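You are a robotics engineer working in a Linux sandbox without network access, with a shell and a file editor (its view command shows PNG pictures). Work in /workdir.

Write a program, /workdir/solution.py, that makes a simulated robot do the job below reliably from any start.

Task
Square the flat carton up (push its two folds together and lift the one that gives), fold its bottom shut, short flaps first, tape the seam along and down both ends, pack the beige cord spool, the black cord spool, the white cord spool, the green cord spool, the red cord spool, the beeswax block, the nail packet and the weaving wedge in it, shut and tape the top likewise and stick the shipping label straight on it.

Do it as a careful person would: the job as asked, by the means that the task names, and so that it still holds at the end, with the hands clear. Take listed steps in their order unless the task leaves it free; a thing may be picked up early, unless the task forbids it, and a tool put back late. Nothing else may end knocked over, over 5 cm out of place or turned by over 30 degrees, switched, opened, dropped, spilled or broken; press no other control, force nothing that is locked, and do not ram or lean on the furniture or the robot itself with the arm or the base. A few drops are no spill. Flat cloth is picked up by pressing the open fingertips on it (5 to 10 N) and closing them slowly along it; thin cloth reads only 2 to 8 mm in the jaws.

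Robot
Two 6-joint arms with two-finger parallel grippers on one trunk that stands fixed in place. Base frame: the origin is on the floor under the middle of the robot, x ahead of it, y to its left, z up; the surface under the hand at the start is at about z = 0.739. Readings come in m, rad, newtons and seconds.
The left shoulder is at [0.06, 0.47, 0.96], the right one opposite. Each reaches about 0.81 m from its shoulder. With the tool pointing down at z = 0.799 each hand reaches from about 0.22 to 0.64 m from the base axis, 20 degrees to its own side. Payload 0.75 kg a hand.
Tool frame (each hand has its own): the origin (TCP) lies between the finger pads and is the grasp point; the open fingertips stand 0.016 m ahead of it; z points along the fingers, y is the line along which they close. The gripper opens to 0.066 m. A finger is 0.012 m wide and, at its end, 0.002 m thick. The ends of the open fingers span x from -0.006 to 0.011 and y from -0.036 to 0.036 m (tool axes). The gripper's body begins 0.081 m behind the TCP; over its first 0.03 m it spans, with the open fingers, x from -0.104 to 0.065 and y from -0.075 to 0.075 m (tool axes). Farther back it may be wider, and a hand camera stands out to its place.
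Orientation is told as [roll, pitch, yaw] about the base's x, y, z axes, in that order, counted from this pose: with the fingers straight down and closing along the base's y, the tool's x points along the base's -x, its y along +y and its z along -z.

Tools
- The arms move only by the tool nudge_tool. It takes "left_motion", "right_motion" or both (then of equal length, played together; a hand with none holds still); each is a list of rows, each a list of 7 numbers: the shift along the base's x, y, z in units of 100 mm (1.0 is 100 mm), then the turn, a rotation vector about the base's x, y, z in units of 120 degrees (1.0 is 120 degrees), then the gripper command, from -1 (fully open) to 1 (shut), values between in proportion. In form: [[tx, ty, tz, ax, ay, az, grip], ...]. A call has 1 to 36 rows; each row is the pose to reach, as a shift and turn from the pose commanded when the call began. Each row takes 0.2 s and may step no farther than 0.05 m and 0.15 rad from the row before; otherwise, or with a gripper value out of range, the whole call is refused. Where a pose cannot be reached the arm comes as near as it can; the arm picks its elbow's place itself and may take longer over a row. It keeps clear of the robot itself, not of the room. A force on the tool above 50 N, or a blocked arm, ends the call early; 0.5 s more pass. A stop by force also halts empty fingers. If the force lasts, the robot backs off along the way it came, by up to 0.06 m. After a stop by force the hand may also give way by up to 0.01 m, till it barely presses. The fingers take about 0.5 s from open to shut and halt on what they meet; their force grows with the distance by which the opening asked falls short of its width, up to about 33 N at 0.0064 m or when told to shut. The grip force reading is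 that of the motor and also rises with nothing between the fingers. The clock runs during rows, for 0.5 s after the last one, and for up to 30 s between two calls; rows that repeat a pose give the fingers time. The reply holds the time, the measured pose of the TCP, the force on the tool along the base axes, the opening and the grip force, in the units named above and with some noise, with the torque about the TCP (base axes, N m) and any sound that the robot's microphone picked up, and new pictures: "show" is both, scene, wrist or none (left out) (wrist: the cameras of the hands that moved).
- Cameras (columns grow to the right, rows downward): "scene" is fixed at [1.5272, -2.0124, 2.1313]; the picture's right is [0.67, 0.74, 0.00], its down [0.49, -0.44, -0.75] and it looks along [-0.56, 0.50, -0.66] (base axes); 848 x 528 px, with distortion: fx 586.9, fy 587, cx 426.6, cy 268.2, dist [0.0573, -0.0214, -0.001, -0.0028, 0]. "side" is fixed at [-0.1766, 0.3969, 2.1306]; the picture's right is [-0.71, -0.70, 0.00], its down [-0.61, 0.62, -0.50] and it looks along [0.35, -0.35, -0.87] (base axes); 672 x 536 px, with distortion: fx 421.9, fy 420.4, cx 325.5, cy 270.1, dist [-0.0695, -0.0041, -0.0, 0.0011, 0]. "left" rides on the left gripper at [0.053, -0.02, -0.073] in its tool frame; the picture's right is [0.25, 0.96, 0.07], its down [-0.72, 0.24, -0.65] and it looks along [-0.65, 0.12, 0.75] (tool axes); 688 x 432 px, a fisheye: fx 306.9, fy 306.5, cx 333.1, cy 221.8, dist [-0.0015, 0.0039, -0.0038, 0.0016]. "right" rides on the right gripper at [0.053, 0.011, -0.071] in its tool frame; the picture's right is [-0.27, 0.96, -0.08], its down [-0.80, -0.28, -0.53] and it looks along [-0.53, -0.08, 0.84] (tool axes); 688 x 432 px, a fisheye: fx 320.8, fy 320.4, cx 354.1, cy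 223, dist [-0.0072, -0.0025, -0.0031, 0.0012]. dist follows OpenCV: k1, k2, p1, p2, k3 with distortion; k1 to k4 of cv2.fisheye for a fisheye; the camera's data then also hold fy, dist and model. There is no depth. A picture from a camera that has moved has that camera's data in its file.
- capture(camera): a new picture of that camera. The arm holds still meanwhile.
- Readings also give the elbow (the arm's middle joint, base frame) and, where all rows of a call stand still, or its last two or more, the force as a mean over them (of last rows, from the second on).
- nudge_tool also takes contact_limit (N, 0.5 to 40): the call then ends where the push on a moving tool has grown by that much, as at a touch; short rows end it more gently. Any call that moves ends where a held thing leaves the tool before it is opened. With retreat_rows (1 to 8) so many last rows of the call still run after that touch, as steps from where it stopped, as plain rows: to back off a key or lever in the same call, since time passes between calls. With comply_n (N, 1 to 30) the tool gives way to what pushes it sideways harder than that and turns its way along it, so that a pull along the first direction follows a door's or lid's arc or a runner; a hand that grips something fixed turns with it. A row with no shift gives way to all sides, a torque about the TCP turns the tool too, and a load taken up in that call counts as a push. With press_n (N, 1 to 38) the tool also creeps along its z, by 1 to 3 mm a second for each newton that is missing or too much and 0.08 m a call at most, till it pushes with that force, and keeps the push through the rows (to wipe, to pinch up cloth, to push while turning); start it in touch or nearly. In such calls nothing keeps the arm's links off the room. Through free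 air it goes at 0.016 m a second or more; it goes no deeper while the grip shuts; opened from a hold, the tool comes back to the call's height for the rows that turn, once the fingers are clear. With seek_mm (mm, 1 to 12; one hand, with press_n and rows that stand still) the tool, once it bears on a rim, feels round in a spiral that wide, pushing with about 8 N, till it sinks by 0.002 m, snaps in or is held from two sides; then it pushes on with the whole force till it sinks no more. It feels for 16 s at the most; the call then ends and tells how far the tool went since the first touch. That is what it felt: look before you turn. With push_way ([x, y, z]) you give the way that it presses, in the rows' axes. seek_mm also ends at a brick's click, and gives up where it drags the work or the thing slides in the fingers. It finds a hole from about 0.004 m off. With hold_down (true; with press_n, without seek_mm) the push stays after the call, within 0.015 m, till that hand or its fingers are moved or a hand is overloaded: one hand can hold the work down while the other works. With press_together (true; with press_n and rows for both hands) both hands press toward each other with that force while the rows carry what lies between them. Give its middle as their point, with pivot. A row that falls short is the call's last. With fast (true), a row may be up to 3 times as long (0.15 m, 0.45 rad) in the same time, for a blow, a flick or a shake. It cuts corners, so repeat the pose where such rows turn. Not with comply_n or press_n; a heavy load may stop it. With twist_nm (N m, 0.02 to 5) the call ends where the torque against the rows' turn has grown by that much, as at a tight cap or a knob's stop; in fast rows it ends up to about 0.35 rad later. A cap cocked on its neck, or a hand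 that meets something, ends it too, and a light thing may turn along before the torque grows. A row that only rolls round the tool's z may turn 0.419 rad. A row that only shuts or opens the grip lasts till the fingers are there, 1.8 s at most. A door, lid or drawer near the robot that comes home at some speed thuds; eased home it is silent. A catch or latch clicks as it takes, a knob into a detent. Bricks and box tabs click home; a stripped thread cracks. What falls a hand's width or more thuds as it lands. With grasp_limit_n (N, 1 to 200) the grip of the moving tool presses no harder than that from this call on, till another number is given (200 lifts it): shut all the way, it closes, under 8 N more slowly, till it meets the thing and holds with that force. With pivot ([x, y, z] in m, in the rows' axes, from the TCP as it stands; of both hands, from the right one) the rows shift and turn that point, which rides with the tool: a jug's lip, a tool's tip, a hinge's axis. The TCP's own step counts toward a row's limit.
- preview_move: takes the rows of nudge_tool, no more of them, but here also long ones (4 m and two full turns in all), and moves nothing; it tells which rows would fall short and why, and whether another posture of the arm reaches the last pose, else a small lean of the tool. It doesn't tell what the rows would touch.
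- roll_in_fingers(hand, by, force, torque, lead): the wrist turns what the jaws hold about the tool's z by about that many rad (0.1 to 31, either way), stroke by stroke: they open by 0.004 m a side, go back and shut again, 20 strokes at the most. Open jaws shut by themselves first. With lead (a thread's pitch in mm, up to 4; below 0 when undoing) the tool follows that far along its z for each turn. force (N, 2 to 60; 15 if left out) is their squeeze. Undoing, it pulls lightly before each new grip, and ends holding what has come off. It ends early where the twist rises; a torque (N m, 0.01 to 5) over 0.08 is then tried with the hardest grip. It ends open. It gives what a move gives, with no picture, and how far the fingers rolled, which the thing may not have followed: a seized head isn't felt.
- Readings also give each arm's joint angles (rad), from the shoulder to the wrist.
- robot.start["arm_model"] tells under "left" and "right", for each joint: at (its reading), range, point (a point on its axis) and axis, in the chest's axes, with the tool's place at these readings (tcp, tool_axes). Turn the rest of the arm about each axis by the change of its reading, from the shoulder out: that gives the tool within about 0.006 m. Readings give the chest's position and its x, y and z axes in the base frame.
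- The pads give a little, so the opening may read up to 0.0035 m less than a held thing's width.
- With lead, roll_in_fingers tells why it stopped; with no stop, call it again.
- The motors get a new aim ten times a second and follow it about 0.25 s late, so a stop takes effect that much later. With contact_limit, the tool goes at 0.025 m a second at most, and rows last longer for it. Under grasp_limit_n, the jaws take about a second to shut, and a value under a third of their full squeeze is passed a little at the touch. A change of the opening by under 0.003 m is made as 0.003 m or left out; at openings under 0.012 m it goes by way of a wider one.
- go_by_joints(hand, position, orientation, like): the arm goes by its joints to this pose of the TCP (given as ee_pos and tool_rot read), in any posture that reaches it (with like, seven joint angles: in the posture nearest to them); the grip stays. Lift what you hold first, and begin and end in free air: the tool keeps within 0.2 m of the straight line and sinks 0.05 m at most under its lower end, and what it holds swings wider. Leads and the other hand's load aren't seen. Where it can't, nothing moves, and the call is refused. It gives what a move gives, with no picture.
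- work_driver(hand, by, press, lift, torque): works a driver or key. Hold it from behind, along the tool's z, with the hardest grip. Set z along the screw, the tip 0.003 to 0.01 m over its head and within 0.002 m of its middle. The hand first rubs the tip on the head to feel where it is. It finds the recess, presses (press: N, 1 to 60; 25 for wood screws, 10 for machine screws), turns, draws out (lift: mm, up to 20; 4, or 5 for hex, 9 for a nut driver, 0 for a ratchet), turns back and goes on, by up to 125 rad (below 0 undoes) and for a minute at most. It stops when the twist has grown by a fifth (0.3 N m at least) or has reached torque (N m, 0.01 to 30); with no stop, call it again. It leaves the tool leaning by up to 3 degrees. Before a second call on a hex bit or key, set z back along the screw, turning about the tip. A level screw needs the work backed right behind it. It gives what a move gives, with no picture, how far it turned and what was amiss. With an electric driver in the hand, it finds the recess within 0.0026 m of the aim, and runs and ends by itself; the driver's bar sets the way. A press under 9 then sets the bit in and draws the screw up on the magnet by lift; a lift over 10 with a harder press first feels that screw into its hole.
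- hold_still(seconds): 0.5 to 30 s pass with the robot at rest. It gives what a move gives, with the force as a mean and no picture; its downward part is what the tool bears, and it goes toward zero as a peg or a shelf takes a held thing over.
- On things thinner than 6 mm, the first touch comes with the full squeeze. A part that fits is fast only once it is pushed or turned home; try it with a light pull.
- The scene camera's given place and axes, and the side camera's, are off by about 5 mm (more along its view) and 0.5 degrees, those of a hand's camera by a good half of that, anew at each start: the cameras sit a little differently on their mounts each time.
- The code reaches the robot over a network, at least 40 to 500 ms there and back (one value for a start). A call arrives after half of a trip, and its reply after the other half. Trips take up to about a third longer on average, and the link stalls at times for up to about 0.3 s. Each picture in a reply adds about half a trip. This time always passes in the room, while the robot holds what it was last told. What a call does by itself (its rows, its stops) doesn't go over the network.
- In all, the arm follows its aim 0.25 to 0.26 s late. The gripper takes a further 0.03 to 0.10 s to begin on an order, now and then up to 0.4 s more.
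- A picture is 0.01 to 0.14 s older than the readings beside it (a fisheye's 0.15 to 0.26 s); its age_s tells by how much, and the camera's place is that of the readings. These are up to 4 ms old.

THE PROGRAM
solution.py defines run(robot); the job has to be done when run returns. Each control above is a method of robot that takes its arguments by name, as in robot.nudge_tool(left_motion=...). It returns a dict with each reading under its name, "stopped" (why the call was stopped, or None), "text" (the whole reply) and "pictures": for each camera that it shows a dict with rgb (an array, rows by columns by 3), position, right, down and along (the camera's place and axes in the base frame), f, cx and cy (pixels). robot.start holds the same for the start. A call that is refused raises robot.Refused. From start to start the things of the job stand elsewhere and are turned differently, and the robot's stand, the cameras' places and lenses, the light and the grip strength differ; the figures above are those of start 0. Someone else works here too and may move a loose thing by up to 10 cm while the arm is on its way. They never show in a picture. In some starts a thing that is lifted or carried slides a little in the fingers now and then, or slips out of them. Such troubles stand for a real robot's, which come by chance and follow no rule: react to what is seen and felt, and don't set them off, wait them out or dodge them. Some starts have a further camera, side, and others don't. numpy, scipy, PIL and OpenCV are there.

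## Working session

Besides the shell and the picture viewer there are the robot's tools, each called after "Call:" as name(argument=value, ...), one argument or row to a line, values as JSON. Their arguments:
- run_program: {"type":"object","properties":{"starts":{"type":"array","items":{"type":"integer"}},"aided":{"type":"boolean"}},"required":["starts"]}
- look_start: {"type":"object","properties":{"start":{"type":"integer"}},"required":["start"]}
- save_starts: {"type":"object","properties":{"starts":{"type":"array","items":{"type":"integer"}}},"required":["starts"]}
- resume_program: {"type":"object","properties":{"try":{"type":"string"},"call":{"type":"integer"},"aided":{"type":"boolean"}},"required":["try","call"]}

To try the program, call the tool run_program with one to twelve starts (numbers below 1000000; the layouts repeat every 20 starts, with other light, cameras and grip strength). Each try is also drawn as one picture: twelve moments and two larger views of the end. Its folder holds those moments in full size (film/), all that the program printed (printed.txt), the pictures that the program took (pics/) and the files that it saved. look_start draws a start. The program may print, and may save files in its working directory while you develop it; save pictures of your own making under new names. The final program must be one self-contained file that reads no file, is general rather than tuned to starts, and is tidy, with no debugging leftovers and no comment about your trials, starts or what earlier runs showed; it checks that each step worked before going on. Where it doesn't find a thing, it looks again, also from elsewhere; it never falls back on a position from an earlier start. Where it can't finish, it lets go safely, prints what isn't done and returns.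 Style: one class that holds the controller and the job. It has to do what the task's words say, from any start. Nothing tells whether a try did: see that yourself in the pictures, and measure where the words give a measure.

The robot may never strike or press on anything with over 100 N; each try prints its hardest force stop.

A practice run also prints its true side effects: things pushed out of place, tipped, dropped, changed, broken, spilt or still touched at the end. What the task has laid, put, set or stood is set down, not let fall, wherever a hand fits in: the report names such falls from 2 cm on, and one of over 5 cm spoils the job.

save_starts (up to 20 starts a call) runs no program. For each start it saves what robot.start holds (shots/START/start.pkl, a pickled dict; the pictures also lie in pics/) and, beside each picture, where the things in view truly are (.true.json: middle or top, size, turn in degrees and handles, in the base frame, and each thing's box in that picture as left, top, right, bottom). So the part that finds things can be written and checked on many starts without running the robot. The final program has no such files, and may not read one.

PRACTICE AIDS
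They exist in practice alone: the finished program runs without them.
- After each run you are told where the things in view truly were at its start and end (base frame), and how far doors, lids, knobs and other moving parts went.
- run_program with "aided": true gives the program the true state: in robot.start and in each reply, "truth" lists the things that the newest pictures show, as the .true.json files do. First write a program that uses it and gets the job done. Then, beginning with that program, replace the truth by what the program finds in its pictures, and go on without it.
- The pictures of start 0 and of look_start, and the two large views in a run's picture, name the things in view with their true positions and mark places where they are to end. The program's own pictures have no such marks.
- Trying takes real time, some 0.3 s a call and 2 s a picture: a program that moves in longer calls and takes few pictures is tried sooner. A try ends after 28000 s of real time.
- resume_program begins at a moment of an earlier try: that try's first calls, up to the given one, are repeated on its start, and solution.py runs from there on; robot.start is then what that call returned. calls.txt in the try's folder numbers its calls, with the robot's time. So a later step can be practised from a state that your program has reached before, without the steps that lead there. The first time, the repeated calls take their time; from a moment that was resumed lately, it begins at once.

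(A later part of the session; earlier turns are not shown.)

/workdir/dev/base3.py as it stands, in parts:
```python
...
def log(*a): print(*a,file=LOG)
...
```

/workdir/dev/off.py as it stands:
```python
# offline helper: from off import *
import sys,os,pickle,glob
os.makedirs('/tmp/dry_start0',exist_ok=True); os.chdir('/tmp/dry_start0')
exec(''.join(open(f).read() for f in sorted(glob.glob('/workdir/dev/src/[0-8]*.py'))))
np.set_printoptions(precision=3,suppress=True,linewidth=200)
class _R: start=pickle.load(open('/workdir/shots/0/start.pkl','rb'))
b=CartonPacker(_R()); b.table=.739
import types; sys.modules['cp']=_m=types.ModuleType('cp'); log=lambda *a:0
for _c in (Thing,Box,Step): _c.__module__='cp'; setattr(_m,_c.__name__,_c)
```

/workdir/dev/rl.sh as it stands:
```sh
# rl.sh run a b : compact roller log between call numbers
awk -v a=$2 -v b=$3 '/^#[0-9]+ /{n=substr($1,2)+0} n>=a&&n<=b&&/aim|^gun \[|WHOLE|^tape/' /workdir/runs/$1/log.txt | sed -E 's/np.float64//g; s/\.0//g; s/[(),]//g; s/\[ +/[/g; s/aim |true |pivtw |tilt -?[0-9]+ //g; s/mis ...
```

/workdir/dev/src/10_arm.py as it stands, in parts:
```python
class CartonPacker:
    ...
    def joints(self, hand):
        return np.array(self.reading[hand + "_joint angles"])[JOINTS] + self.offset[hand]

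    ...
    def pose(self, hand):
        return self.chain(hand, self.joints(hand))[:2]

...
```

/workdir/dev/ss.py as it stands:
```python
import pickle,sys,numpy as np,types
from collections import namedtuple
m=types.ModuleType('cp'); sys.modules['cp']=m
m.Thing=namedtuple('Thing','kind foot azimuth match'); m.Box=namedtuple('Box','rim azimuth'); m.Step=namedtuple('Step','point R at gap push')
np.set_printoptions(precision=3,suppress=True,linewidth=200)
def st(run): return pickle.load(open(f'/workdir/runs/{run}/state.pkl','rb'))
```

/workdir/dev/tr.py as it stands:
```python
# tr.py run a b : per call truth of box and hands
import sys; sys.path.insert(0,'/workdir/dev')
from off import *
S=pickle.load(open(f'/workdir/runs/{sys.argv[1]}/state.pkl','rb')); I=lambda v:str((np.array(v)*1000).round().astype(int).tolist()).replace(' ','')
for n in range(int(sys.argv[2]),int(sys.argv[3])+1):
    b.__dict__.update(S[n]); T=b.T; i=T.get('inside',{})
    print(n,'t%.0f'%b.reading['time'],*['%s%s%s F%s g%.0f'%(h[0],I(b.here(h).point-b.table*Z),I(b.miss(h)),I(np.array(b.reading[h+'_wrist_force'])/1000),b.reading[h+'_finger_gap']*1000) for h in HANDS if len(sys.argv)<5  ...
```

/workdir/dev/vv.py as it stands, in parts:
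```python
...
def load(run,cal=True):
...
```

```bash
cd /workdir; sh dev/rl.sh 087_start46 236 252; sh dev/rl.sh 087_start46 832 862;  sh dev/rl.sh 087_start42 791 798; python3 - <<'E'
import sys; sys.path.insert(0,'/workdir/dev')
from ss import *
S=st('087_start46'); print([(n,round(S[n]['reading']['right_finger_gap']*1000,1),S[n]['reading']['right_finger_force'],round(np.degrees(S[n]['gun'][5]))) for n in range(853,862)])
E
```

```text
#237 [-166 0 40] [1 1 -1] [-170 13 38] [-2 -1] 0 
#238 -40 [-156 0 -30] [0 0 -2] [-163 4 -35] [-2 -1] 0 
#240 -40 3 [-136 0 -29] [5 1 -7] [-139 5 -41] [-2 -2] 0 
#241 -40 5 [-131 0 -29] [1 0 -7] [-138 5 -41] [-2 -2] 0 
#242 -40 6.5 [-131 0 -29] [6 0 -9] [-139 4 -49] [-2 -5] 0 
#243 -40 7.5 [-131 0 -29] [6 1 -11] [-139 5 -52] [-2 -8] 1 
#245 -40 3 [-131 0 -1] [-8 -2 -11] [-139 5 -10] [-3 -4] 1 
#246 -40 5 [-139 0 -1] [25 4 3] [-110 10 10] [-3 -2] 1 
#247 -40 6.5 [-139 0 -1] [28 5 3] [-103 12 12] [-3 -2] 1 
#248 -40 7.5 [-139 0 -1] [34 5 3] [-98 11 12] [-3 -3] 1 
#249 -40 8.5 [-139 0 -1] [38 6 4] [-94 11 13] [-3 -2] 1 
#250 -40 10 [-139 0 -1] [47 7 5] [-85 11 15] [-3 -2] 1 
#251 -40 11 [-139 0 -1] [50 7 5] [-82 11 15] [-3 -2] 1 
gun [3. 1. 2.] [0. -2. -0.] 0.65
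#835 [-166 0 40] [-1 1 0] [-172 5 42] [-1 -1] 10 snap
#836 -40 [-156 0 -30] [-2 2 0] [-165 -4 -33] [-2 -1] 0 
#838 -40 3 [-136 0 -29] [6 1 -8] [-138 -3 -41] [-2 -2] 0 
#839 -40 5 [-130 0 -29] [4 0 -8] [-137 -3 -45] [-2 -3] 0 
#840 -40 6.5 [-130 0 -29] [7 1 -9] [-137 -2 -50] [-2 -6] 1 
#842 -40 3 [-130 0 -1] [-6 -2 -11] [-138 -5 -11] [-2 -3] 1 
#843 -40 5 [-135 0 -1] [1 0 -7] [-138 -4 -10] [-2 -5] 1 
#844 -40 6.5 [-135 0 -1] [1 0 -7] [-138 -4 -10] [-2 -5] 2 
#846 14 [-98 0 28] [1 -1 -6] [-88 -4 24] [-2 -2] 2 
#847 14 0 7 [-98 0 12] [3 -2 -6] [-86 -5 9] [-2 -2] 3 
#848 14 2 10 [-50 0 6] [2 -1 1] [-39 -5 9] [-1 -2] 5 
#850 16 2 10 [30 0 6] [3 2 -1] [42 -12 10] [3 -2] 6 snap
#851 20 1 10 [113 0 6] [-6 2 -1] [115 -12 10] [3 -2] 7 snap
#852 69 [146 0 -7] [3 0 -2] [160 -13 -15] [4 -1] 7 snap
#854 69 -3 [136 0 -7] [-10 1 -10] [138 -14 -25] [4 -1] 7 snap
#855 69 -5 [128 0 -7] [-9 0 -11] [136 -12 -34] [3 3] 7 snap
#856 69 -6.5 [128 0 -7] [-8 0 -14] [137 -13 -38] [3 7] 7 snap
#857 69 -7.5 [128 0 -7] [-9 0 -16] [138 -14 -41] [4 12] 7 snap
#858 69 -8.5 [128 0 -7] [-6 0 -19] [136 -16 -40] [4 16] 7 snap
#859 69 -10 [128 0 -7] [-4 0 -22] [139 -16 -40] [5 24] 7 snap
#860 69 -11 [128 0 -7] [1 2 -23] [137 -19 -27] [7 36] 7 snap
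gun [-9. 0. 5.] [1. -4. 0.] 0.64
#792 16 2 10 [30 0 4] [2 0 -1] [23 3 9] [1 -1] 9 
#793 20 1 10 [113 0 4] [-4 -1 -2] [100 1 9] [1 -1] 11 
#794 69 [146 0 -7] [0 1 -2] [146 2 2] [1 -1] 11 
#796 69 -3 [136 0 -7] [0 0 -8] [136 2 -4] [1 -1] 11 
#797 69 -5 [136 0 -7] [-8 1 -1] [128 5 4] [1 -1] 11 
#798 69 -6.5 [136 0 -7] [-8 1 0] [128 2 3] [1 -1] 11 
[(853, 21.8, 23.0, -4), (854, 21.8, 22.7, -4), (855, 22.6, 25.3, -4), (856, 23.4, 25.8, -1), (857, 24.8, 26.3, 3), (858, 26.7, 26.3, 10), (859, 30.2, 25.8, 19), (860, 34.1, 25.7, 36), (861, 33.9, 25.1, 54)]
```

```bash
cd /workdir; cat > /tmp/w.py <<'E'
import re,glob,sys,numpy as np
D=[]
for f in sorted(glob.glob('/workdir/runs/08[0457]*/log.txt')+glob.glob('/workdir/runs/07[79]*/log.txt')):
    last=0; cur=None
    for l in list(open(f))+['#0 () aim [0 0 0] miss [0 0 0] true [0 0 0] piv,tw [0 0] tilt 0 0']:
        m=re.match(r'#(\d+) \((.*)\) aim \[(.*?)\] miss \[(.*?)\] true \[(.*?)\] piv,tw \[(.*?)\] tilt \S+ (\d+) ?(.*)',l)
        if not m: continue
        t=[float(x) for x in re.findall(r'-?[\d.]+',m[2].replace('np.float64',''))]; a,mi,tr,pv=[[int(x) for x in m[k].split()] for k in(3,4,5,6)]; n=int(m[7])
        if len(t)==2 and abs(t[1])==3: cur=[]
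        if cur is not None:
            if len(t)==2: cur.append((abs(t[1]),tr[1],pv[0],tr[2]))
            if n>last or len(t)!=2:
                c=cur[min(2,len(cur)-1)]
                if c[3]<-3: D.append((f.split('/')[-2][-2:],a[0]>0,cur[-1][0] if len(t)==2 else 99,c[1],c[2]))
                cur=None
        last=n
for w in(0,1):
  for lo,hi in((0,5),(6,7),(7.1,9),(9.1,100)):
    A=[d for d in D if lo<=d[2]<=hi and d[1]==w]; print(w,lo,len(A),*['%s:%d,%d'%(d[0],d[3],d[4]) for d in sorted(set(A),key=lambda d:d[3])][::1 if len(A)<16 else 2])
E
python3 /tmp/w.py; sh dev/rl.sh 087_start46 1036 1047 | grep -v '^#.* -40 '; sh dev/rl.sh 087_start46 755 762 | grep -v '^#.* -40 '
```

```text
0 0 31 31:-4,1 32:-1,-4 43:3,-3 34:5,-3 42:6,1 30:6,-3 30:7,-1 42:7,1 43:7,-3 42:8,1 33:9,-2 29:11,-5 24:12,-4 43:14,-3
0 6 58 33:-8,2 46:-4,-2 45:-3,1 32:-3,-3 32:-2,-3 32:-1,-4 32:0,-3 46:1,-3 43:1,-2 32:1,-3 32:2,-4 33:3,2 46:4,-2 33:5,1 43:5,-3 46:7,-2 47:7,1 42:7,1 29:9,-5 43:10,-1 30:10,-2 24:12,-4 30:12,-2 33:13,-1 33:14,-1 34:17,-3 34:19,-3
0 7.1 2 46:4,-2 46:8,-2
0 9.1 14 33:-18,8 33:-17,7 46:-15,4 46:-13,3 46:-12,4 46:-9,1 29:-2,-1 29:-1,-1 29:0,-2 43:9,-3 43:11,-1 43:11,-3 43:12,-4
1 0 12 33:-7,4 33:-6,-1 30:-5,1 31:-3,0 45:-2,0 46:-1,0 31:2,0 32:3,-1 47:4,0 33:4,1 42:6,1 42:10,1
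1 6 24 33:-8,4 30:-7,1 33:-4,-1 30:-3,-1 30:-2,0 30:-1,0 32:0,-2 24:2,-2 34:3,3 34:4,4 32:4,-1 29:7,-4
1 7.1 10 46:-13,4 46:-13,3 46:-10,1 30:-2,-3 45:-1,0 30:-1,-2 43:-1,-1 47:4,0 43:4,-2 46:6,0
1 9.1 4 43:8,-3 43:9,-2 43:9,-1 43:10,-3
#1038 14 [-98 0 28] [1 -2 -4] [-90 -1 25] [-2 -2] 2 
#1039 14 0 7 [-98 0 12] [3 -1 -4] [-90 0 9] [-2 -2] 3 
#1040 14 2 10 [-50 0 8] [1 -1 -1] [-44 -2 9] [-1 -1] 4 
#1042 16 2 10 [30 0 8] [2 0 -2] [36 -14 9] [3 -2] 5 snap
#1043 20 1 10 [113 0 8] [-5 0 -2] [112 -15 9] [3 -2] 5 snap
#1044 69 [146 0 -7] [2 1 -2] [155 -13 -13] [4 -1] 5 snap
#1046 69 -3 [136 0 -7] [-7 0 -9] [136 -14 -19] [3 -1] 5 snap
#1047 69 -5 [129 0 -7] [-8 1 -11] [137 -12 -33] [3 4] 5 snap
#755 14 [-98 0 28] [2 -2 -5] [-90 0 25] [-3 -2] 2 
#756 14 0 7 [-98 0 12] [3 -2 -5] [-89 -1 9] [-3 -2] 3 
#757 14 2 10 [-50 0 7] [3 -1 0] [-43 -2 9] [-2 -2] 4 
#759 16 2 10 [30 0 7] [3 1 0] [38 -11 9] [1 -2] 7 
#760 20 1 10 [113 0 7] [-5 1 0] [112 -10 9] [1 -2] 9 
#761 69 [146 0 -7] [3 -2 -2] [157 -13 -11] [1 -1] 9 
```

```bash
cd /workdir; grep -E '^#(1039|104[0-4]) ' runs/087_start46/log.txt | sed -E 's/aim.*true//' | tr -s ' ' | cut -c1-110; python3 dev/tr.py 087_start46 1040 1043 l | cut -c1-120; for s in 084_start43 087_start45 087_start42; do grep -E '\((14|16|20).0, [12].0, 10' runs/$s/log.txt | sed -E 's/.*true//; s/piv,tw//; s/ [0-9]+ *$//' | tr -s ' ' | head -6 | tr '\n' ';'; echo; done; grep -E '\((14|16|20).0, [12].0, 10' runs/087_start46/log.txt | sed -E 's/.*true//; s/piv,tw//; s/ [0-9]+ *$//' | tr -s ' ' | head -3 | tr '\n' ';'; ls runs/087_start46/film | tr '\n' ' '
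```

```text
#1039 (14.0, 0.0, 7.0) [-90 0 9] piv,tw [-2 -2] tilt 0 3 
#1040 (14.0, 2.0, 10.0) [-44 -2 9] piv,tw [-1 -1] tilt 0 4 
#1041 L1088 l [0 4 1] r [-6 1 -2] 90 [0.386, 0.025, 0.751] -34.0 
#1042 (16.0, 2.0, 10.0) [ 36 -14 9] piv,tw [ 3 -2] tilt -4 5 snap
#1043 (20.0, 1.0, 10.0) [112 -15 9] piv,tw [ 3 -2] tilt -4 5 snap
#1044 (69.0,) [155 -13 -13] piv,tw [ 4 -1] tilt -1 5 snap
1040 t2659 l[348,54,108][-3,0,1] F[-5,5,21] g66 [386,25,751] -34.0 90
1041 t2666 l[394,96,108][0,4,1] F[-5,7,27] g66 [386,25,751] -34.0 90
1042 t2669 l[394,96,108][0,4,1] F[-5,7,26] g66 [386,25,751] -34.0 90
1043 t2673 l[394,96,108][0,4,1] F[-5,7,26] g66 [386,25,751] -34.0 90
 [-57 3 10] [-3 -2] tilt 0; [22 7 9] [-3 -2] tilt 0; [99 8 10] [-3 -2] tilt 0; [-56 7 10] [ 0 -2] tilt 0; [26 5 10] [ 0 -2] tilt 0; [100 6 10] [ 0 -3] tilt 0;
 [-54 -3 10] [ 0 -1] tilt -1; [21 0 10] [ 0 -1] tilt -1; [96 -1 10] [ 0 -2] tilt -1; [-52 -6 8] [ 2 -1] tilt -2; [ 26 -10 9] [ 2 -2] tilt -2; [100 -9 8] [ 2 -2] tilt -2;
 [-60 3 12] [ 1 -1] tilt 0; [22 11 11] [ 1 -1] tilt 1; [100 10 11] [ 1 -1] tilt 1; [-58 2 9] [ 1 -1] tilt 0; [23 3 9] [ 1 -1] tilt 1; [100 1 9] [ 1 -1] tilt 0;
 [-36 4 10] [-1 -1] tilt 0; [43 3 11] [-1 -1] tilt 0; [137 -5 -6] [ 0 -1] tilt -2;00_0s.png 01_56s.png 02_138s.png 03_228s.png 04_377s.png 05_729s.png 06_914s.png 07_1257s.png 08_1546s.png 09_1909s.png 10_2626s.png 11_2772s.png 
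```

```bash
cd /workdir; grep -A1 '^gun \[' runs/087_start46/log.txt | grep -v '^--' | sed -E 's/\(\) aim.*piv,tw//' | tr -s ' ' | paste - - | cut -c1-90; python3 - <<'E'
import sys; sys.path.insert(0,'/workdir/dev')
from off import *
S=pickle.load(open('/workdir/runs/087_start46/state.pkl','rb'))
for n in (1039,1040,1041,1042,1043):
    b.__dict__.update(S[n]); g=b.T['red tape gun']; p,R=b.pose('right'); print(n,b.joints('right').round(2),((np.array(g['handles'][0])-p)@R*1000).round(),((np.array(g['centre'])-p)@R*1000).round(),g['tilt'],g['yaw'],b.reading['right_finger_gap'],np.round(b.reading['right_ft_torque']@R,1))
print(g['size'],b.joints('left').round(2),b.box)
E
```

```text
gun [1. 0. 2.] [-0. -2. 1.] 0.63	#237 [-2 -1] tilt 2 0 
gun [3. 1. 2.] [ 0. -2. -0.] 0.65	#258 [-3 -2] tilt 2 1 snap
gun [-0. 1. 4.] [-1. -1. 1.] 0.63	#310 [-2 -1] tilt 1 1 snap
gun [9. 1. 3.] [0. 1. 1.] 0.69	#350 [ 1 -1] tilt -1 1 snapsnap
gun [1. 1. 4.] [-0. -2. 1.] 0.63	#744 [-3 -1] tilt 2 1 snapsnap
gun [0. 1. 3.] [-0. 5. 1.] 0.58	#782 [ 4 -1] tilt -4 10 snap
gun [-1. -0. 5.] [ 0. -2. 1.] 0.64	#835 [-1 -1] tilt 1 10 snap
gun [-9. 0. 5.] [ 1. -4. 0.] 0.64	#868 [-6 -2] tilt 5 7 snapsnap
gun [-1. 0. 3.] [-1. -1. 1.] 0.64	#938 [-2 -1] tilt 2 7 snapsnap
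gun [-2. 0. 5.] [1. 6. 1.] 0.61	#975 [ 5 -1] tilt -5 10 snap
gun [-0. 0. 3.] [-1. -1. 1.] 0.61	#1028 [-2 -1] tilt 2 10 snap
gun [-5. -0. 5.] [1. 4. 1.] 0.62	#1065 [ 4 -1] tilt -3 6 snapsnap
1039 [ 0.77  0.34  1.83 -0.37 -0.61  0.13] [-52.  -0.  -4.] [ 41. -18.  -1.] 90 -36.0 0.0217 [-0.   0.2  0.1]
1040 [ 0.89  0.33  1.87 -0.17 -0.6  -0.06] [-53.  -2.  -3.] [ 41. -20.  -1.] 90 -35.0 0.0217 [ 0.1 -0.3 -0.1]
1041 [ 0.9   0.32  1.87 -0.17 -0.6  -0.05] [-54.  -1.   1.] [ 39. -19.  -3.] 86 -54.0 0.0217 [ 0.  -0.  -0.1]
1042 [ 1.11  0.33  1.87  0.22 -0.62 -0.4 ] [-54.  -2.   2.] [ 38. -20.  -3.] 86 -51.0 0.0217 [-0.1  0.2 -0.3]
1043 [ 1.34  0.4   1.77  0.62 -0.67 -0.81] [-55.  -1.   3.] [ 39. -20.  -2.] 86 -48.0 0.0217 [-0.1 -0.1 -0.4]
[0.307, 0.125, 0.058] [ 0.53  0.64  1.48 -2.29 -1.22  1.13] Box(rim=array([0.386, 0.029, 0.847]), azimuth=np.float64(147.011047977535))
```

```bash
cd /workdir && wc -l dev/src/*.py && cat dev/src/60_tape.py
```

```text
  250 dev/src/00_head.py
  237 dev/src/10_arm.py
  191 dev/src/20_vision.py
  157 dev/src/30_open.py
   78 dev/src/40_flaps.py
   59 dev/src/50_turn.py
  179 dev/src/60_tape.py
   83 dev/src/70_pack.py
   66 dev/src/75_label.py
   45 dev/src/80_job.py
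 1345 total

    # ------------------------------------------------------------------ the tape gun

    def lying_gun(self, x):
        return gun_faces() @ pointing(x[2], 90, 180).T + [*x[:2], self.table + 0.03]

    def gun_steps(self, place, pitch):
        """The hand's way down to the lying gun, and the gun's way over its nose onto its edge and upright into the air."""
        def turned(yaw, pitch, roll):
            return rot(Z, yaw) @ rot(Y, pitch) @ rot(X, roll) @ pointing(0, 90, 180)

        grasp, yaw = np.array([*place[:2], self.table + 0.03]), place[2]
        nose = grasp + turned(yaw, 0, 0) @ GUN_NOSE
        shift = self.gun[:3]
        noses = [shift + exp_rot(share * self.gun[3:]) @ GUN_NOSE for share in (0, 0.6, 1)]
        aloft = [Step(nose + 0.06 * Z, turned(-28, 30, 70), noses[2]), Step(np.array([0.5, -0.38, self.table + 0.15]), turned(-35, 90, 90), noses[0])]
        for roll in range(6, 31, 2):
            down = [Step(grasp + (up - 0.01) * Z, turned(yaw, pitch, roll + 30 * up), shift + 0.01 * Z, 0.05) for up in (0.18, 0.055, 0)]
            rise = [Step(nose, turned(*angles), at) for angles, at in zip(((yaw, 0, roll), (yaw, 3, 25), (yaw / 2 - 14, 7, 60)), noses)] + aloft
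            with suppress(Trouble):
                self.posture("right", down + rise)
                return down, rise
        raise Trouble("the tape gun's place is out of reach")

    def with_gun(self, *steps):
        """The hand's steps for steps of the gun, as it now sits in the fingers."""
        shift, R = self.gun[:3], exp_rot(self.gun[3:])
        return [step._replace(R=step.R @ R.T, at=shift + R @ step.at) for step in steps]

    def gun_sits_well(self):
        """Measure how the gun sits in the fingers."""
        views = [self.view("right", fingers=()), self.view("left")]
        p, R = self.pose("right")
        self.gun, match = max((self.fit(views, redness, lambda x: p + (gun_faces() @ exp_rot(x[3:]).T + x[:3]) @ R.T,
                                        [0.005, 0, slide, 0, pivot, 0], [0.02, 0.003, 0.02, 0.08, 0.15, 0.05], 70)
                               for slide, pivot in ((0.003, -0.05), (0.02, 0), (0.003, -0.4), (0.003, 0.4))), key=lambda choice: choice[1]); log('gun', (self.gun[:3] * 1000).round(), np.degrees(self.gun[3:]).round(), round(match, 2)); self.troll()
        return self.gun[2] < 0.015 and self.gun[0] > -0.008 and abs(self.gun[4]) < 0.25

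    def take_gun(self, then):
        """Take the gun by its handle, which seats squarely as the shut fingers are turned on it."""
        views = self.look("right", TOOL_LOOKS[1:])
        self.tools = self.find_tools(views)
        handle = self.tools[1]
        guess = [*(handle.foot + 0.048 * heading(handle.azimuth))[:2], handle.azimuth]
        place, match = self.fit(views, redness, self.lying_gun, guess, [0.02, 0.02, 10], 20); log('gun at', place, round(match, 2))
        if match < 0.5:
            raise Trouble("the tape gun is not to be seen")
        if self.gun_home is None:
            self.gun_home = place
        down, rise = self.gun_steps(place, SEATING_TURN)
        self.ready("right", down + rise + then)
        self.move(right=down[1], speed=0.12)
        seen, match = self.fit([self.view("right", fingers=())], redness, self.lying_gun, place, [0.01, 0.01, 3], 40); log('hover', seen, round(match, 2))
        if match < 0.25 or norm((seen - place)[:2]) > 0.012:
            raise Trouble("the tape gun has been moved")
        down, rise = self.gun_steps((place + seen) / 2, SEATING_TURN)
        self.move(right=down[2])
        if not 0.016 < self.grip("right", 0, hold=5, grasp_limit_n=200) < 0.034:
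            raise Trouble("the fingers missed the tape gun's handle")
        self.has_gun = True; log('gap', self.reading["right_finger_gap"])
        self.move(right=rise[0]._replace(push=-4 * Z), spin=0.1, hold=1); log('gap', self.reading["right_finger_gap"], self.miss('right'))
        self.move(right=rise[1:3], speed=0.08, spin=0.35)
        self.load["right"] = GUN_LOAD; log('gap', self.reading["right_finger_gap"])
        self.move(right=rise[3:], speed=0.08, spin=0.35)

    def return_gun(self):
        self.gun_sits_well()
        down, rise = self.gun_steps(self.gun_home, 0)
        self.move(right=rise[::-1], speed=0.08, spin=0.35)
        self.has_gun, self.gun, self.load["right"] = False, np.zeros(6), (0.0, 0 * Z)
        self.grip("right", 0.05)
        self.move(right=down[1::-1], speed=0.1)

    # ------------------------------------------------------------------ taping

    def roller(self, along, up, lean, forward=0.0, down=0.0):
        box = self.box
        return Step(box.point(along, 0, BOARD + up), pointing(box.azimuth - 90, 0, -lean), ROLLER, 0, forward * box.s - down * Z)

    def seam_hold(self, up, force=0.0):
        return Step(self.box.point(0.045, 0, BOARD + up), pointing(self.box.azimuth + 180, 50), gap=OPEN, push=-force * Z)

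    def side_hold(self, up, force=0.0, forward=0.0):
        box = self.box
        return Step(box.point(0.03, 0.06, BOARD + up), pointing(box.azimuth + 90, 45), gap=OPEN, push=forward * box.s - force * Z)

    def roll(self, *places, speed=0.03, **options):
        self.move(right=self.with_gun(*(self.roller(*place) for place in places)), speed=speed, **options); self.troll(places[-1][2:])

    def stick_to_wall(self, wall, up, lean):
        """Press the roller on an end wall till the tape is heard to take; gives where it touches the wall."""
        end, rips = np.sign(wall), self.sounds.count("rip")
        self.move(right=self.here("right"))
        self.roll((wall, up, lean), (wall, up, lean, -3 * end), hold=1)
        wall += np.clip(self.miss("right") @ self.box.s, -0.008, 0.008)
        early = self.sounds.count("rip") > rips
        for force in (5, 6.5, 7.5, 8.5, 10, 11)[early:]:
            gap = self.reading["right_finger_gap"]
            self.roll((wall, up, lean, -force * end), left=self.side_hold(0, 16, force / 2) if end > 0 else None, hold=2)
            self.gun[5] += end * abs(self.reading["right_finger_gap"] - gap) / FINGER_WIDTH  # a handle that twists pries the jaws apart
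            if self.sounds.count("rip") > rips:
                return wall
        raise Trouble("the tape does not stick to the wall")

    def lay_tape(self):
        """Up the near wall, along the seam and down the far wall, where the gun is tipped onto its blade."""
        top, wall, self.sounds = ROLLER_RADIUS, HALF_LONG + BOARD + ROLLER_RADIUS, ""
        self.roll((-0.156, -0.03, -40), speed=0.06)
        self.stick_to_wall(self.stick_to_wall(-wall, -0.029, -40), -0.001, -40)
        self.roll((-0.144, -0.001, -40), (-0.144, 0.028, -25), (-0.098, 0.028, 14), speed=0.05)
        self.roll((-0.098, top, 14), (-0.098, top, 14, 0, 7), hold=1)
        top += np.clip(self.miss("right")[2], -0.008, 0.004)
        self.roll((-0.098, top, 14, 1, 10), (-0.05, top, 14, 2, 10))
        if abs(self.miss("right") @ self.box.s) > 0.025:
            raise Trouble("the roller is caught")
        self.move(left=[self.seam_hold(0.03), self.side_hold(0.03), self.side_hold(0, 16)], speed=0.08); self.dbg()
        self.roll((0.03, top, 16, 2, 10))
        self.roll((0.113, top, 20, 1, 10), hold=1)
        self.roll((0.115, top + 0.006, 24), (0.146, top + 0.006, 64), (0.146, -0.007, 69), speed=0.05)
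        wall = self.stick_to_wall(wall, -0.007, 69)
        whole = "snap" not in self.sounds; log('WHOLE', whole)
        wall, self.sounds = self.stick_to_wall(wall, -0.029, 62), ""
        for lean in range(53, 20, -5):
            self.roll((wall, -0.029, lean, -5), spin=0.2)
            if "snap" in self.sounds:
                break
        self.roll((wall + 0.004, -0.029, 45), (0.16, -0.025, 45), left=self.side_hold(0, 8), speed=0.08)
        return whole and "snap" in self.sounds

    def lift_gun(self):
        """Take the roller off the carton and back to where the seam begins."""
        along, _, up = (self.here("right").point - self.box.rim) @ rot(Z, self.box.azimuth)
        beside = 0.012 * np.sign(along) * self.box.s
        steps = [self.here("right", beside + 0.01 * Z), self.here("right", beside + (0.06 - up) * Z)]
        if along > 0:
            steps += self.with_gun(self.roller(along, 0.06, 25), Step(self.box.point(0, -0.03, 0.07), pointing(self.box.azimuth - 90, -15), ROLLER))
        self.move(right=steps + [self.roller(*TAPE_START)], speed=0.1)
        self.taping = False

    def tape_seam(self, side):
        self.bring(*TAPING_PLACES[side])
        self.ready("left", [self.seam_hold(up) for up in (0.1, 0, 0.03)] + [self.side_hold(up) for up in (0.03, 0)])
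        self.move(left=[self.seam_hold(0.04, 2), self.seam_hold(0, 14)]); self.dbg()
        self.take_gun([self.roller(*TAPE_START), self.roller(0.146, -0.007, 69)])
        self.move(right=self.roller(*TAPE_START), speed=0.1)
        if not self.gun_sits_well():
            raise Trouble("the tape gun slid in the fingers")
        self.taping = True
        self.taped = self.lay_tape(); log('SOUNDS', self.sounds)
        self.lift_gun()
        self.move(left=self.side_hold(0.08), speed=0.08)
        self.ready("left", [self.seam_hold(0.08)])
        self.return_gun()

    def shows_tape(self, views):
        """Whether the tape's colour shows all along the seam and down both end walls, wherever they are lit well enough."""
        box, ends = self.box, HALF_LONG + BOARD
        places = [(box.point(along, 0, BOARD), Z) for along in np.linspace(-0.11, 0.11, 12)]
        places += [(box.point(end * ends, 0, -down), end * box.s) for end in (1, -1) for down in (0.015, 0.03)]
        contrasts = []
        for point, normal in places:
            stripes = point + np.add.outer([-0.055, 0, 0.055], np.linspace(-0.012, 0.012, 9))[..., None] * box.n
            colours = [np.median(sample(view.colour, self.project(view, stripes)), 1)
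                       for view in views if unit(self.camera(view)[0] - point) @ normal > 0.25]
            hues = [np.log(colour + 2) @ [1, 0, -1] for colour in colours if colour[1, 0] > 60]
            contrasts.append(np.fmax.reduce([np.nan] + [hue[1] - np.fmin(hue[0], hue[2]) for hue in hues]))
        log('tape', (np.array(contrasts) * 100).round().tolist())
        return not np.any(np.array(contrasts) < 0.2)

    def tape(self, side):
        if not self.taped:
            self.tape_seam(side)
        if self.taped:
            self.bring(*TURNING_PLACE)
            views = self.box_views + [view for hand in HANDS for view in self.look(hand, [WALL_LOOK])]
            self.taped, self.seen_at = False, self.reading["time"]
            if self.flaps.min() > 70 and self.shows_tape(views):
                return
        raise Trouble("the tape does not run along the seam and down both ends")
```

```bash
cd /workdir && cat dev/src/70_pack.py
```

```text
    # ------------------------------------------------------------------ packing

    def grasp_steps(self, good, height, lean):
        """The way to a good that leaves the hand most room, leaning about as it will in the carton."""
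        point, gap = good.foot + height * Z, min(OPEN, LOOKS[good.kind].width + 0.022)
        outward, others = unit((point - self.shoulder["left"]) * [1, 1, 0]), [x for x in self.obstacles()[1:] if x is not good]
        choices = []
        for turn, reach, share in product(range(0, 360, 15 if good.kind in ROUND else 180), range(0, 33, 8), (0.8, 0.4, 0)):
            R = rot(np.cross(outward, Z), reach) @ rot(Z, good.azimuth + turn) @ rot(Y, share * lean) @ DOWN
            steps = [Step(point + up * Z, R, PAD, gap) for up in (0.1, 0.045, 0)]
            angles = [self.solve("left", step.point - R @ PAD, R, 1) for step in steps]
            if all(q is not None and q[4] > 0.3 and q[2] > 0.75 and abs(q[5]) < 2.8 for q in angles):
                room = min(clearance(hand_points(steps[-1]), others), 0.012)
                choices.append((room - 0.0004 * reach + 0.0003 * share * abs(lean) - 0.001 * abs(angles[0][5]), steps))
        if not choices:
            raise Trouble(f"the {good.kind} is out of reach")
        return max(choices, key=lambda choice: choice[0])[1]

    def pick(self, name, height):
        good = self.goods[name]
        if good.match < 0.4:
            raise Trouble(f"the {name} is not to be seen")
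        grasp = self.grasp_steps(good, height, SLOTS[name][3])
        self.ready("left", grasp)
        self.move(left=grasp[1], speed=0.1)
        seen, = self.spot([self.view("left")], good.kind, good.foot[:2, None] + [-0.02, 0.02]); log(name, good.foot, round(good.match, 2), seen.foot - good.foot, round(seen.match, 2))
        if seen.match < 0.4 or norm(seen.foot - good.foot) > 0.012:
            if not self.failures:
                raise Trouble(f"the {name} is not where it was")
            seen = good
        self.move(left=[step._replace(point=step.point + 0.7 * (seen.foot - good.foot)) for step in grasp[1:]])
        width = self.grip("left", 0, hold=6, grasp_limit_n=SQUEEZE[good.kind]); log('width', width)
        if not 0.7 < width / LOOKS[good.kind].width < 1.28:
            raise Trouble(f"the fingers missed the {name}")
        self.held = name, [step._replace(gap=None) for step in (grasp[0], self.here("left"))]
        self.move(left=self.held[1][0], speed=0.08)
        return width

    def put_back(self):
        """Set the held good down where it was taken; one that slipped out over the carton is in it."""
        (name, way_down), self.held = self.held, None
        hand = self.here("left")
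        if self.grip("left", 0) > 0.5 * LOOKS[kind_of(name)].width:
            self.move(left=self.here("left", -0.1 * hand.R[:, 2]))
            self.ready("left", way_down)
            self.move(left=way_down[1])
        elif np.all(np.abs((hand.point - self.box.rim) @ rot(Z, self.box.azimuth))[:2] < [HALF_LONG, HALF_SHORT]):
            self.packed.append(name)

    def slot(self, name, height, share=1.0):
        """The hand over a good's place, leaning so that its body stays midway between the flaps."""
        box, (along, across, _, lean) = self.box, SLOTS[name]
        R = rot(box.s, -590 * across * share / np.cos(np.radians(0.8 * lean))) @ rot(box.n, lean * share) @ tool_axes(-Z, box.n)
        return Step(box.point(along * share, across * share, height - box.rim[2]), R, PAD)

    def pack(self, name):
        if name in self.packed:
            return
        if not self.goods:
            self.bring(*PACKING_PLACE)
            self.goods = self.find_goods(self.look("left", GOODS_LOOKS))
        self.park("right")
        look, (_, across, bearer, _) = LOOKS[kind_of(name)], SLOTS[name]
        height = look.height - 0.017 if name in CORDS else max(0.01, look.height - 0.013)
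        floor = self.table + BOARD + (LOOKS[kind_of(bearer)].height if bearer else 0) + HINGE_STEP
        above = self.slot(name, self.box.rim[2] + FLAP + 0.06, 0.6)
        down = [self.slot(name, floor + height + 4 * abs(across) * look.width + up) for up in (0.1, 0.02, 0)]
        between = above._replace(point=self.box.point(0.17, 0.03, FLAP + 0.07))
        width = self.pick(name, height)
        self.ready("left", [between, above] + down)
        self.move(left=[above, down[0]], speed=0.12)
        self.move(left=down[1], speed=0.06)
        self.move(left=down[2]._replace(push=-2 * Z), speed=0.03, hold=1); self.dbg()
        if self.reading["left_finger_gap"] < 0.5 * width:
            raise Trouble(f"the {name} slipped out of the fingers")
        self.held = None
        self.grip("left", min(OPEN, width + 0.012))
        self.packed.append(name)
        del self.goods[name]
        self.move(left=self.slot(name, down[2].point[2] + 0.028, 0.78)); self.dbg()
        self.move(left=above, speed=0.12); self.inbox()
        self.move(left=between, speed=0.12)
```

```bash
cd /workdir && cat dev/src/00_head.py
```

```text
"""Square up a flat carton, tape its bottom, pack it, tape its top and label it."""
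from collections import namedtuple
from contextlib import suppress
from functools import partial
from itertools import product

import cv2
import numpy as np
from scipy.interpolate import interp1d
from scipy.optimize import linear_sum_assignment
from scipy.spatial.transform import Rotation

X, Y, Z = np.eye(3)
DOWN = np.diag([-1.0, 1.0, -1.0])
HANDS = ("left", "right")
SIDE = {"left": 1, "right": -1}
ATTEMPTS = 4

# The arms: link lengths, the upper arm's crank, and the joints' stiffness, sag, friction lag and longest stride.
JOINTS = [0, 1, 3, 4, 5, 6]
UPPER_ARM, FOREARM, HAND, CRANK = 0.306, 0.3, 0.2, 0.1958
STIFFNESS = np.array([78, 230, 280, 56, 130, 30.0])
SAG = np.array([0, 0.0155, 0.0087, 0, 0, 0])
LAG = np.array([0.0026, 0.012, 0.008, 0.004, 0.0055, 0.003])
STRIDE = np.array([0.2, 0.2, 0.2, 0.09, 0.1, 0.2])
OPEN, FINGER_WIDTH, MOST_GIVE = 0.066, 0.012, 0.058
TIP, PAD = np.array([0.003, 0, 0.015]), np.array([0.003, 0, 0.008])
FINGER = np.array([[x, y, z] for xs, ys, z in (((-0.002, 0.008), (0, 0.003), 0.015), ((-0.03, 0.026), (0.008, 0.04), -0.05),
                                               ((-0.035, 0.026), (0.006, 0.05), -0.085)) for x in xs for y in ys])
BODY = np.array([*product((-0.035, 0.02), np.linspace(-0.075, 0.075, 7), (-0.081, -0.11)),
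                 *((x, y, z) for x, z in ((0.04, -0.068), (0.066, -0.068), (-0.104, -0.096)) for y in (-0.035, 0, 0.03))])

# Joint angles, the same for either arm, from which the hand's camera looks at the things.
GRID, HUES = 0.002, np.array([[0.7, 0, -0.7], [0, 0.6, 0], [0.34, -0.68, 0.34]]).T
PARK = (0, -0.3, 1.9, 0, 1.3, 0)
CARTON_LOOKS = [(1.63, 0.85, 0.61, -0.66, 1.8, 1.69), (0.69, 0.86, 0.61, 0.43, 1.59, 1.48), (1.08, 0.81, 0.66, -0.33, 1.56, -1.35),
                (1.57, 0.82, 0.93, -0.97, 1.62, -1.33), (0.36, 0.25, 1.78, 0.76, 0.99, -1.6), (0.08, 0.01, 2.22, 1.13, 1.18, -0.35),
                (1.42, 0.04, 2.22, 1.7, -0.72, 1.99), (0.39, 0.11, 2.06, -1.91, -0.74, -1.19)]
TOOL_LOOKS = [(0.8, 0.6, 1.1, -0.8, 1.5, -1.4), (0.3, 0.3, 1.3, 0, 1.3, 0.3), (0.2, 0, 1.8, 0, 1.3, 0.2), (0.1, -0.2, 2, 0, 1.5, 0.1)]
GOODS_LOOKS = [(-0.7, -0.2, 2, 0.5, 1.2, -2.3), (0.6, 0.4, 1.2, -0.7, 1.4, -2.5), (0.3, -0.1, 1.8, 0, 1.45, 0.3),
               (0.3, -0.4, 2, 0.4, 1.4, 1.7), (-0.1, 0.2, 1.3, 0.6, 1.7, 1.3), (-0.1, -0.1, 1.6, 0.5, 1.3, 2.4)]
BOX_LOOKS = [(0.8, -0.4, 1.8, 0.4, 1, 1.5), (0.2, 0, 1.6, 1.2, 1.3, 1.9)]
WALL_LOOK = (0, 0, 2.1, 1.3, 0.7, 2.5)
TOOL_AREA, GOODS_AREA = ((0.25, 0.78), (-0.6, -0.16)), ((0.24, 0.73), (0.15, 0.62))
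FURNITURE = (("table", 0, 0), ("stand", 0, 0), ("leaflet", 0.79, 0.12))

# The carton: half its inner length and width, its board, and its flaps.
HALF_LONG, HALF_SHORT, BOARD, FLAP = 0.12, 0.085, 0.0037, 0.086
WALL, HINGE_STEP, LABEL_ACROSS = 0.101, 0.0045, -0.04

# Where the carton is worked on: the lying tube's right edge; then the standing carton's middle and the direction of its seam.
TUBE_PLACE = (0.39, -0.16)
FOLDING_PLACE, TURNING_PLACE, PACKING_PLACE = ((0.38, -0.02), 118), ((0.388, -0.015), 108), ((0.365, 0.055), 118)
TAPING_PLACES = {"bottom": ((0.39, 0), 145), "top": ((0.38, 0.038), 148)}

# The tape gun, from the point where it is held: x toward the roller, y the way it is drawn, z along the roller.
ROLLER, ROLLER_RADIUS = np.array([0.183, 0.0375, 0]), 0.012
TAPE_START, SEATING_TURN = (-0.166, 0.04, -25), -16
GUN_NOSE, GUN_LOAD = np.array([0.181, 0.048, 0.03]), (4.5, np.array([0.065, -0.01, 0]))

# Where the goods go: along and across the seam, the good that bears this one, and the hand's lean between the flaps.
SLOTS = {"beige cord spool": (-0.08, -0.039, None, -36), "black cord spool": (-0.08, 0.039, None, -36),
         "white cord spool": (0.086, -0.039, None, 27), "green cord spool": (0.086, 0.039, None, 27),
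         "red cord spool": (0.02, 0.04, None, 0), "beeswax block": (-0.035, 0.005, None, -18),
         "nail packet": (0.003, -0.04, None, -7), "weaving wedge": (0.002, -0.041, "nail packet", -7)}
SQUEEZE = {"spool": 20, "block": 7, "packet": 5, "wedge": 12}

# A way point: the tool's point `at` comes to `point`, and pushes there with the force `push`.
Step = namedtuple("Step", "point R at gap push", defaults=(TIP, None, 0 * Z))
View = namedtuple("View", "hand q eye axes lens colour")
Thing = namedtuple("Thing", "kind foot azimuth match")

# How things look from above: size and colour, those of a patch in the middle, and the colour around (log ratios to the table's).
Look = namedtuple("Look", "length width height colour patch patch_colour around", defaults=(0, (0, 0), 0, -0.22))
LOOKS = {"spool": Look(0.052, 0.052, 0.043, (0.34, 0.18, -0.12), (0.009, 0.009), (-0.7, -1.1, -1.6)),
         "block": Look(0.06, 0.036, 0.024, (0.3, 0.12, -0.65), (0.044, 0.017), (0.25, 0.24, 0.2)),
         "packet": Look(0.076, 0.045, 0.03, (0.3, 0.17, -0.05), (0.062, 0.032), (0.37, 0.37, 0.37)),
         "wedge": Look(0.091, 0.033, 0.018, (-0.45, -0.7, -0.9)),
         "handle": Look(0.126, 0.025, 0.04, (0.15, -0.8, -0.85)),
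         "label": Look(0.114, 0.076, 0.075, (0.3, 0.3, 0.3), around=-0.5),
         "feeder": Look(0.12, 0.12, 0.075), "roll": Look(0.112, 0.112, 0.058),
         "flat": Look(0.273, 0.414, 0.014), "tube": Look(0.273, 0.29, 0.18), "carton": Look(0.25, 0.18, 0.3),
         "table": Look(2, 2, 0), "stand": Look(0.4, 1.4, 0.1), "leaflet": Look(0.2, 0.6, 0.35)}
ROUND = ("spool", "roll")

# The cords' colours, as log ratios to the wood of their spools.
CORDS = {"beige cord spool": (-0.68, -0.7, -0.62), "black cord spool": (-1.55, -1.38, -1.1), "white cord spool": (-0.38, -0.25, 0),
         "green cord spool": (-1.22, -0.9, -0.88), "red cord spool": (-0.84, -1.25, -1.05)}


class Trouble(Exception):
    """A step of the job did not work."""


def unit(v):
    v = np.asarray(v, float)
    return v / np.linalg.norm(v, axis=-1, keepdims=True)


def norm(v):
    return np.linalg.norm(v, axis=-1)


def exp_rot(w):
    return cv2.Rodrigues(np.asarray(w, float))[0]


def log_rot(R):
    return Rotation.from_matrix(R).as_rotvec()


def rot(axis, degrees):
    return exp_rot(unit(axis) * np.radians(degrees))


def tool_axes(z, y):
    """Tool axes with the fingers along z, closing as nearly along y as they can."""
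    z = unit(z)
    y = unit(y - z * np.dot(y, z))
    return np.stack([np.cross(y, z), y, z], 1)


def heading(azimuth):
    return rot(Z, azimuth) @ X


def pointing(azimuth, pitch, roll=0):
    """Tool axes with the fingers toward azimuth and pitch degrees down; with no roll the camera is underneath."""
    return rot(Z, azimuth) @ rot(Y, 90 + pitch) @ rot(Z, roll)


def fingertip(side, gap=OPEN):
    return TIP + side * (gap / 2 + 0.001) * Y


def hand_points(step):
    """Points all over the hand at a step."""
    finger = np.linspace(FINGER[:4], FINGER[4:8], 6).reshape(-1, 3) * [1, 0.7, 1] + step.gap / 2 * Y
    return step.point + (np.r_[finger, finger * [1, -1, 1], BODY] - step.at) @ step.R.T


def distances(points, things):
    """How far each of the points is from the nearest of the things; below zero if it is inside one."""
    least = np.ones(points.shape[:-1])
    for thing in things:
        length, width, height = LOOKS[thing.kind][:3]
        local = np.abs((points - thing.foot) @ rot(Z, thing.azimuth))
        beside = norm(local[..., :2]) - length / 2 if thing.kind in ROUND else (local[..., :2] - [length / 2, width / 2]).max(-1)
        least = np.minimum(least, np.maximum(beside, local[..., 2] - height - 0.002))
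    return least


def clearance(points, things):
    return distances(points, things).min()


def warmth(colour):
    return (colour[..., 0] - colour[..., 2]) / (colour[..., 0] + colour[..., 2] + 20)


def redness(colour):
    return (colour @ [1, -2, 1]) / (colour.sum(-1) + 30)


def whiteness(colour):
    return colour.min(-1) / 255


def sample(image, pixels):
    """The picture's values between its pixels; NaN outside of it."""
    found = cv2.remap(image, pixels.reshape(-1, pixels.shape[-2], 2).astype(np.float32), None, cv2.INTER_LINEAR,
                      borderValue=[np.nan] * 4)
    return found.reshape(pixels.shape[:-1] + image.shape[2:])


def through_lens(lens, rays):
    """The fisheye's pixels for rays in the camera's axes."""
    radius = norm(rays[..., :2]) + 1e-9
    angle = np.arctan2(radius, rays[..., 2])
    scale = angle * np.polyval([*lens["dist"][::-1], 1], np.minimum(angle, 1.4) ** 2) / radius
    return rays[..., :2] * scale[..., None] * [lens["f"], lens["fy"]] + [lens["cx"], lens["cy"]]


def template(kind, azimuth):
    """A thing's look on the grid of the views from above, and how much each cell counts."""
    look = LOOKS[kind]
    cells = GRID * np.arange(-40, 41)
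    local = np.abs(np.stack(np.meshgrid(cells, cells, indexing="ij"), -1) @ rot(Z, azimuth)[:2, :2])
    body, patch = (norm(local) - size[0] / 2 if kind in ROUND else (local - np.array(size) / 2).max(-1)
                   for size in (look[:2], look.patch))
    picture = np.where(patch[..., None] < 0, look.patch_colour, np.where(body[..., None] < 0, look.colour, look.around))
    return cv2.GaussianBlur(np.float32(picture @ HUES), (0, 0), 0.8), np.float32(body < 0.01)


def outlines(polygons, count=32):
    """Points round each of the polygons."""
    polygons = np.asarray(polygons, float)
    corner, share = np.divmod((np.arange(count) + 0.5) * polygons.shape[1] / count, 1)
    corner = corner.astype(int)
    return polygons[:, corner - 1] * (1 - share[:, None]) + polygons[:, corner] * share[:, None]


def carton_faces(corner, upper, lower):
    """Both faces of the walls and flaps about the middle of the upper hinges, by the walls' angle and the flaps' angles."""
    across = HALF_SHORT * heading(corner)
    corners = [HALF_LONG * X - across, HALF_LONG * X + across, across - HALF_LONG * X, -across - HALF_LONG * X]
    faces = []
    for k, (a, b) in enumerate(zip(corners, corners[1:] + corners)):
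        along, step = unit(b - a), HINGE_STEP * (k % 2 == 0)
        out = np.array([along[1], -along[0], 0])
        panels = [(a - step * Z, b - step * Z, (2 * step - WALL) * Z, out)]
        for hinge, up, angle in ((-step * Z, Z, upper[k]), ((step - WALL) * Z, -Z, lower[k])):
            cos, sin = np.cos(np.radians(angle)), np.sin(np.radians(angle))
            panels.append((a + hinge + 0.0033 * along, b + hinge - 0.0033 * along, FLAP * (cos * up - sin * out), cos * out + sin * up))
        faces += [np.array([p, q, q + way, p + way]) + depth * normal for p, q, way, normal in panels for depth in (0, BOARD)]
    return outlines(faces)


def gun_faces():
    """The tape gun's red parts: the faces of its handle and the hub of its roll."""
    corners = np.array(list(product((-0.111, 0.015), (-0.0102, 0.0102), (-0.015, 0.015))))
    handle = corners[[[0, 1, 3, 2], [4, 5, 7, 6], [0, 1, 5, 4], [2, 3, 7, 6], [0, 2, 6, 4], [1, 3, 7, 5]]]
    hub = [[[0.075, -0.029, -0.024] + 0.0378 * heading(first + angle) for angle in range(0, 360, 5)] for first in (0, 3, 6, 9)]
    return np.r_[outlines(handle), outlines(hub)]


def kind_of(name):
    return name.split()[-1]


class Box(namedtuple("Box", "rim azimuth")):
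    """The standing carton: the middle of its upper hinges, and the direction of its seam."""

    @property
    def s(self):
        return heading(self.azimuth)

    @property
    def n(self):
        return heading(self.azimuth - 90)

    def point(self, along=0.0, across=0.0, up=0.0):
        return self.rim + along * self.s + across * self.n + up * Z

    def on_flap(self, side, angle, radius, lift=0.004):
        """A point over the flap of the wall that faces `side`, with the flap folded in by `angle`."""
        hinge = self.rim + (HALF_LONG * side - HINGE_STEP * Z if abs(side @ self.s) > 0.5 else HALF_SHORT * side)
        return hinge + rot(np.cross(side, Z), angle) @ (radius * Z + lift * side)
```

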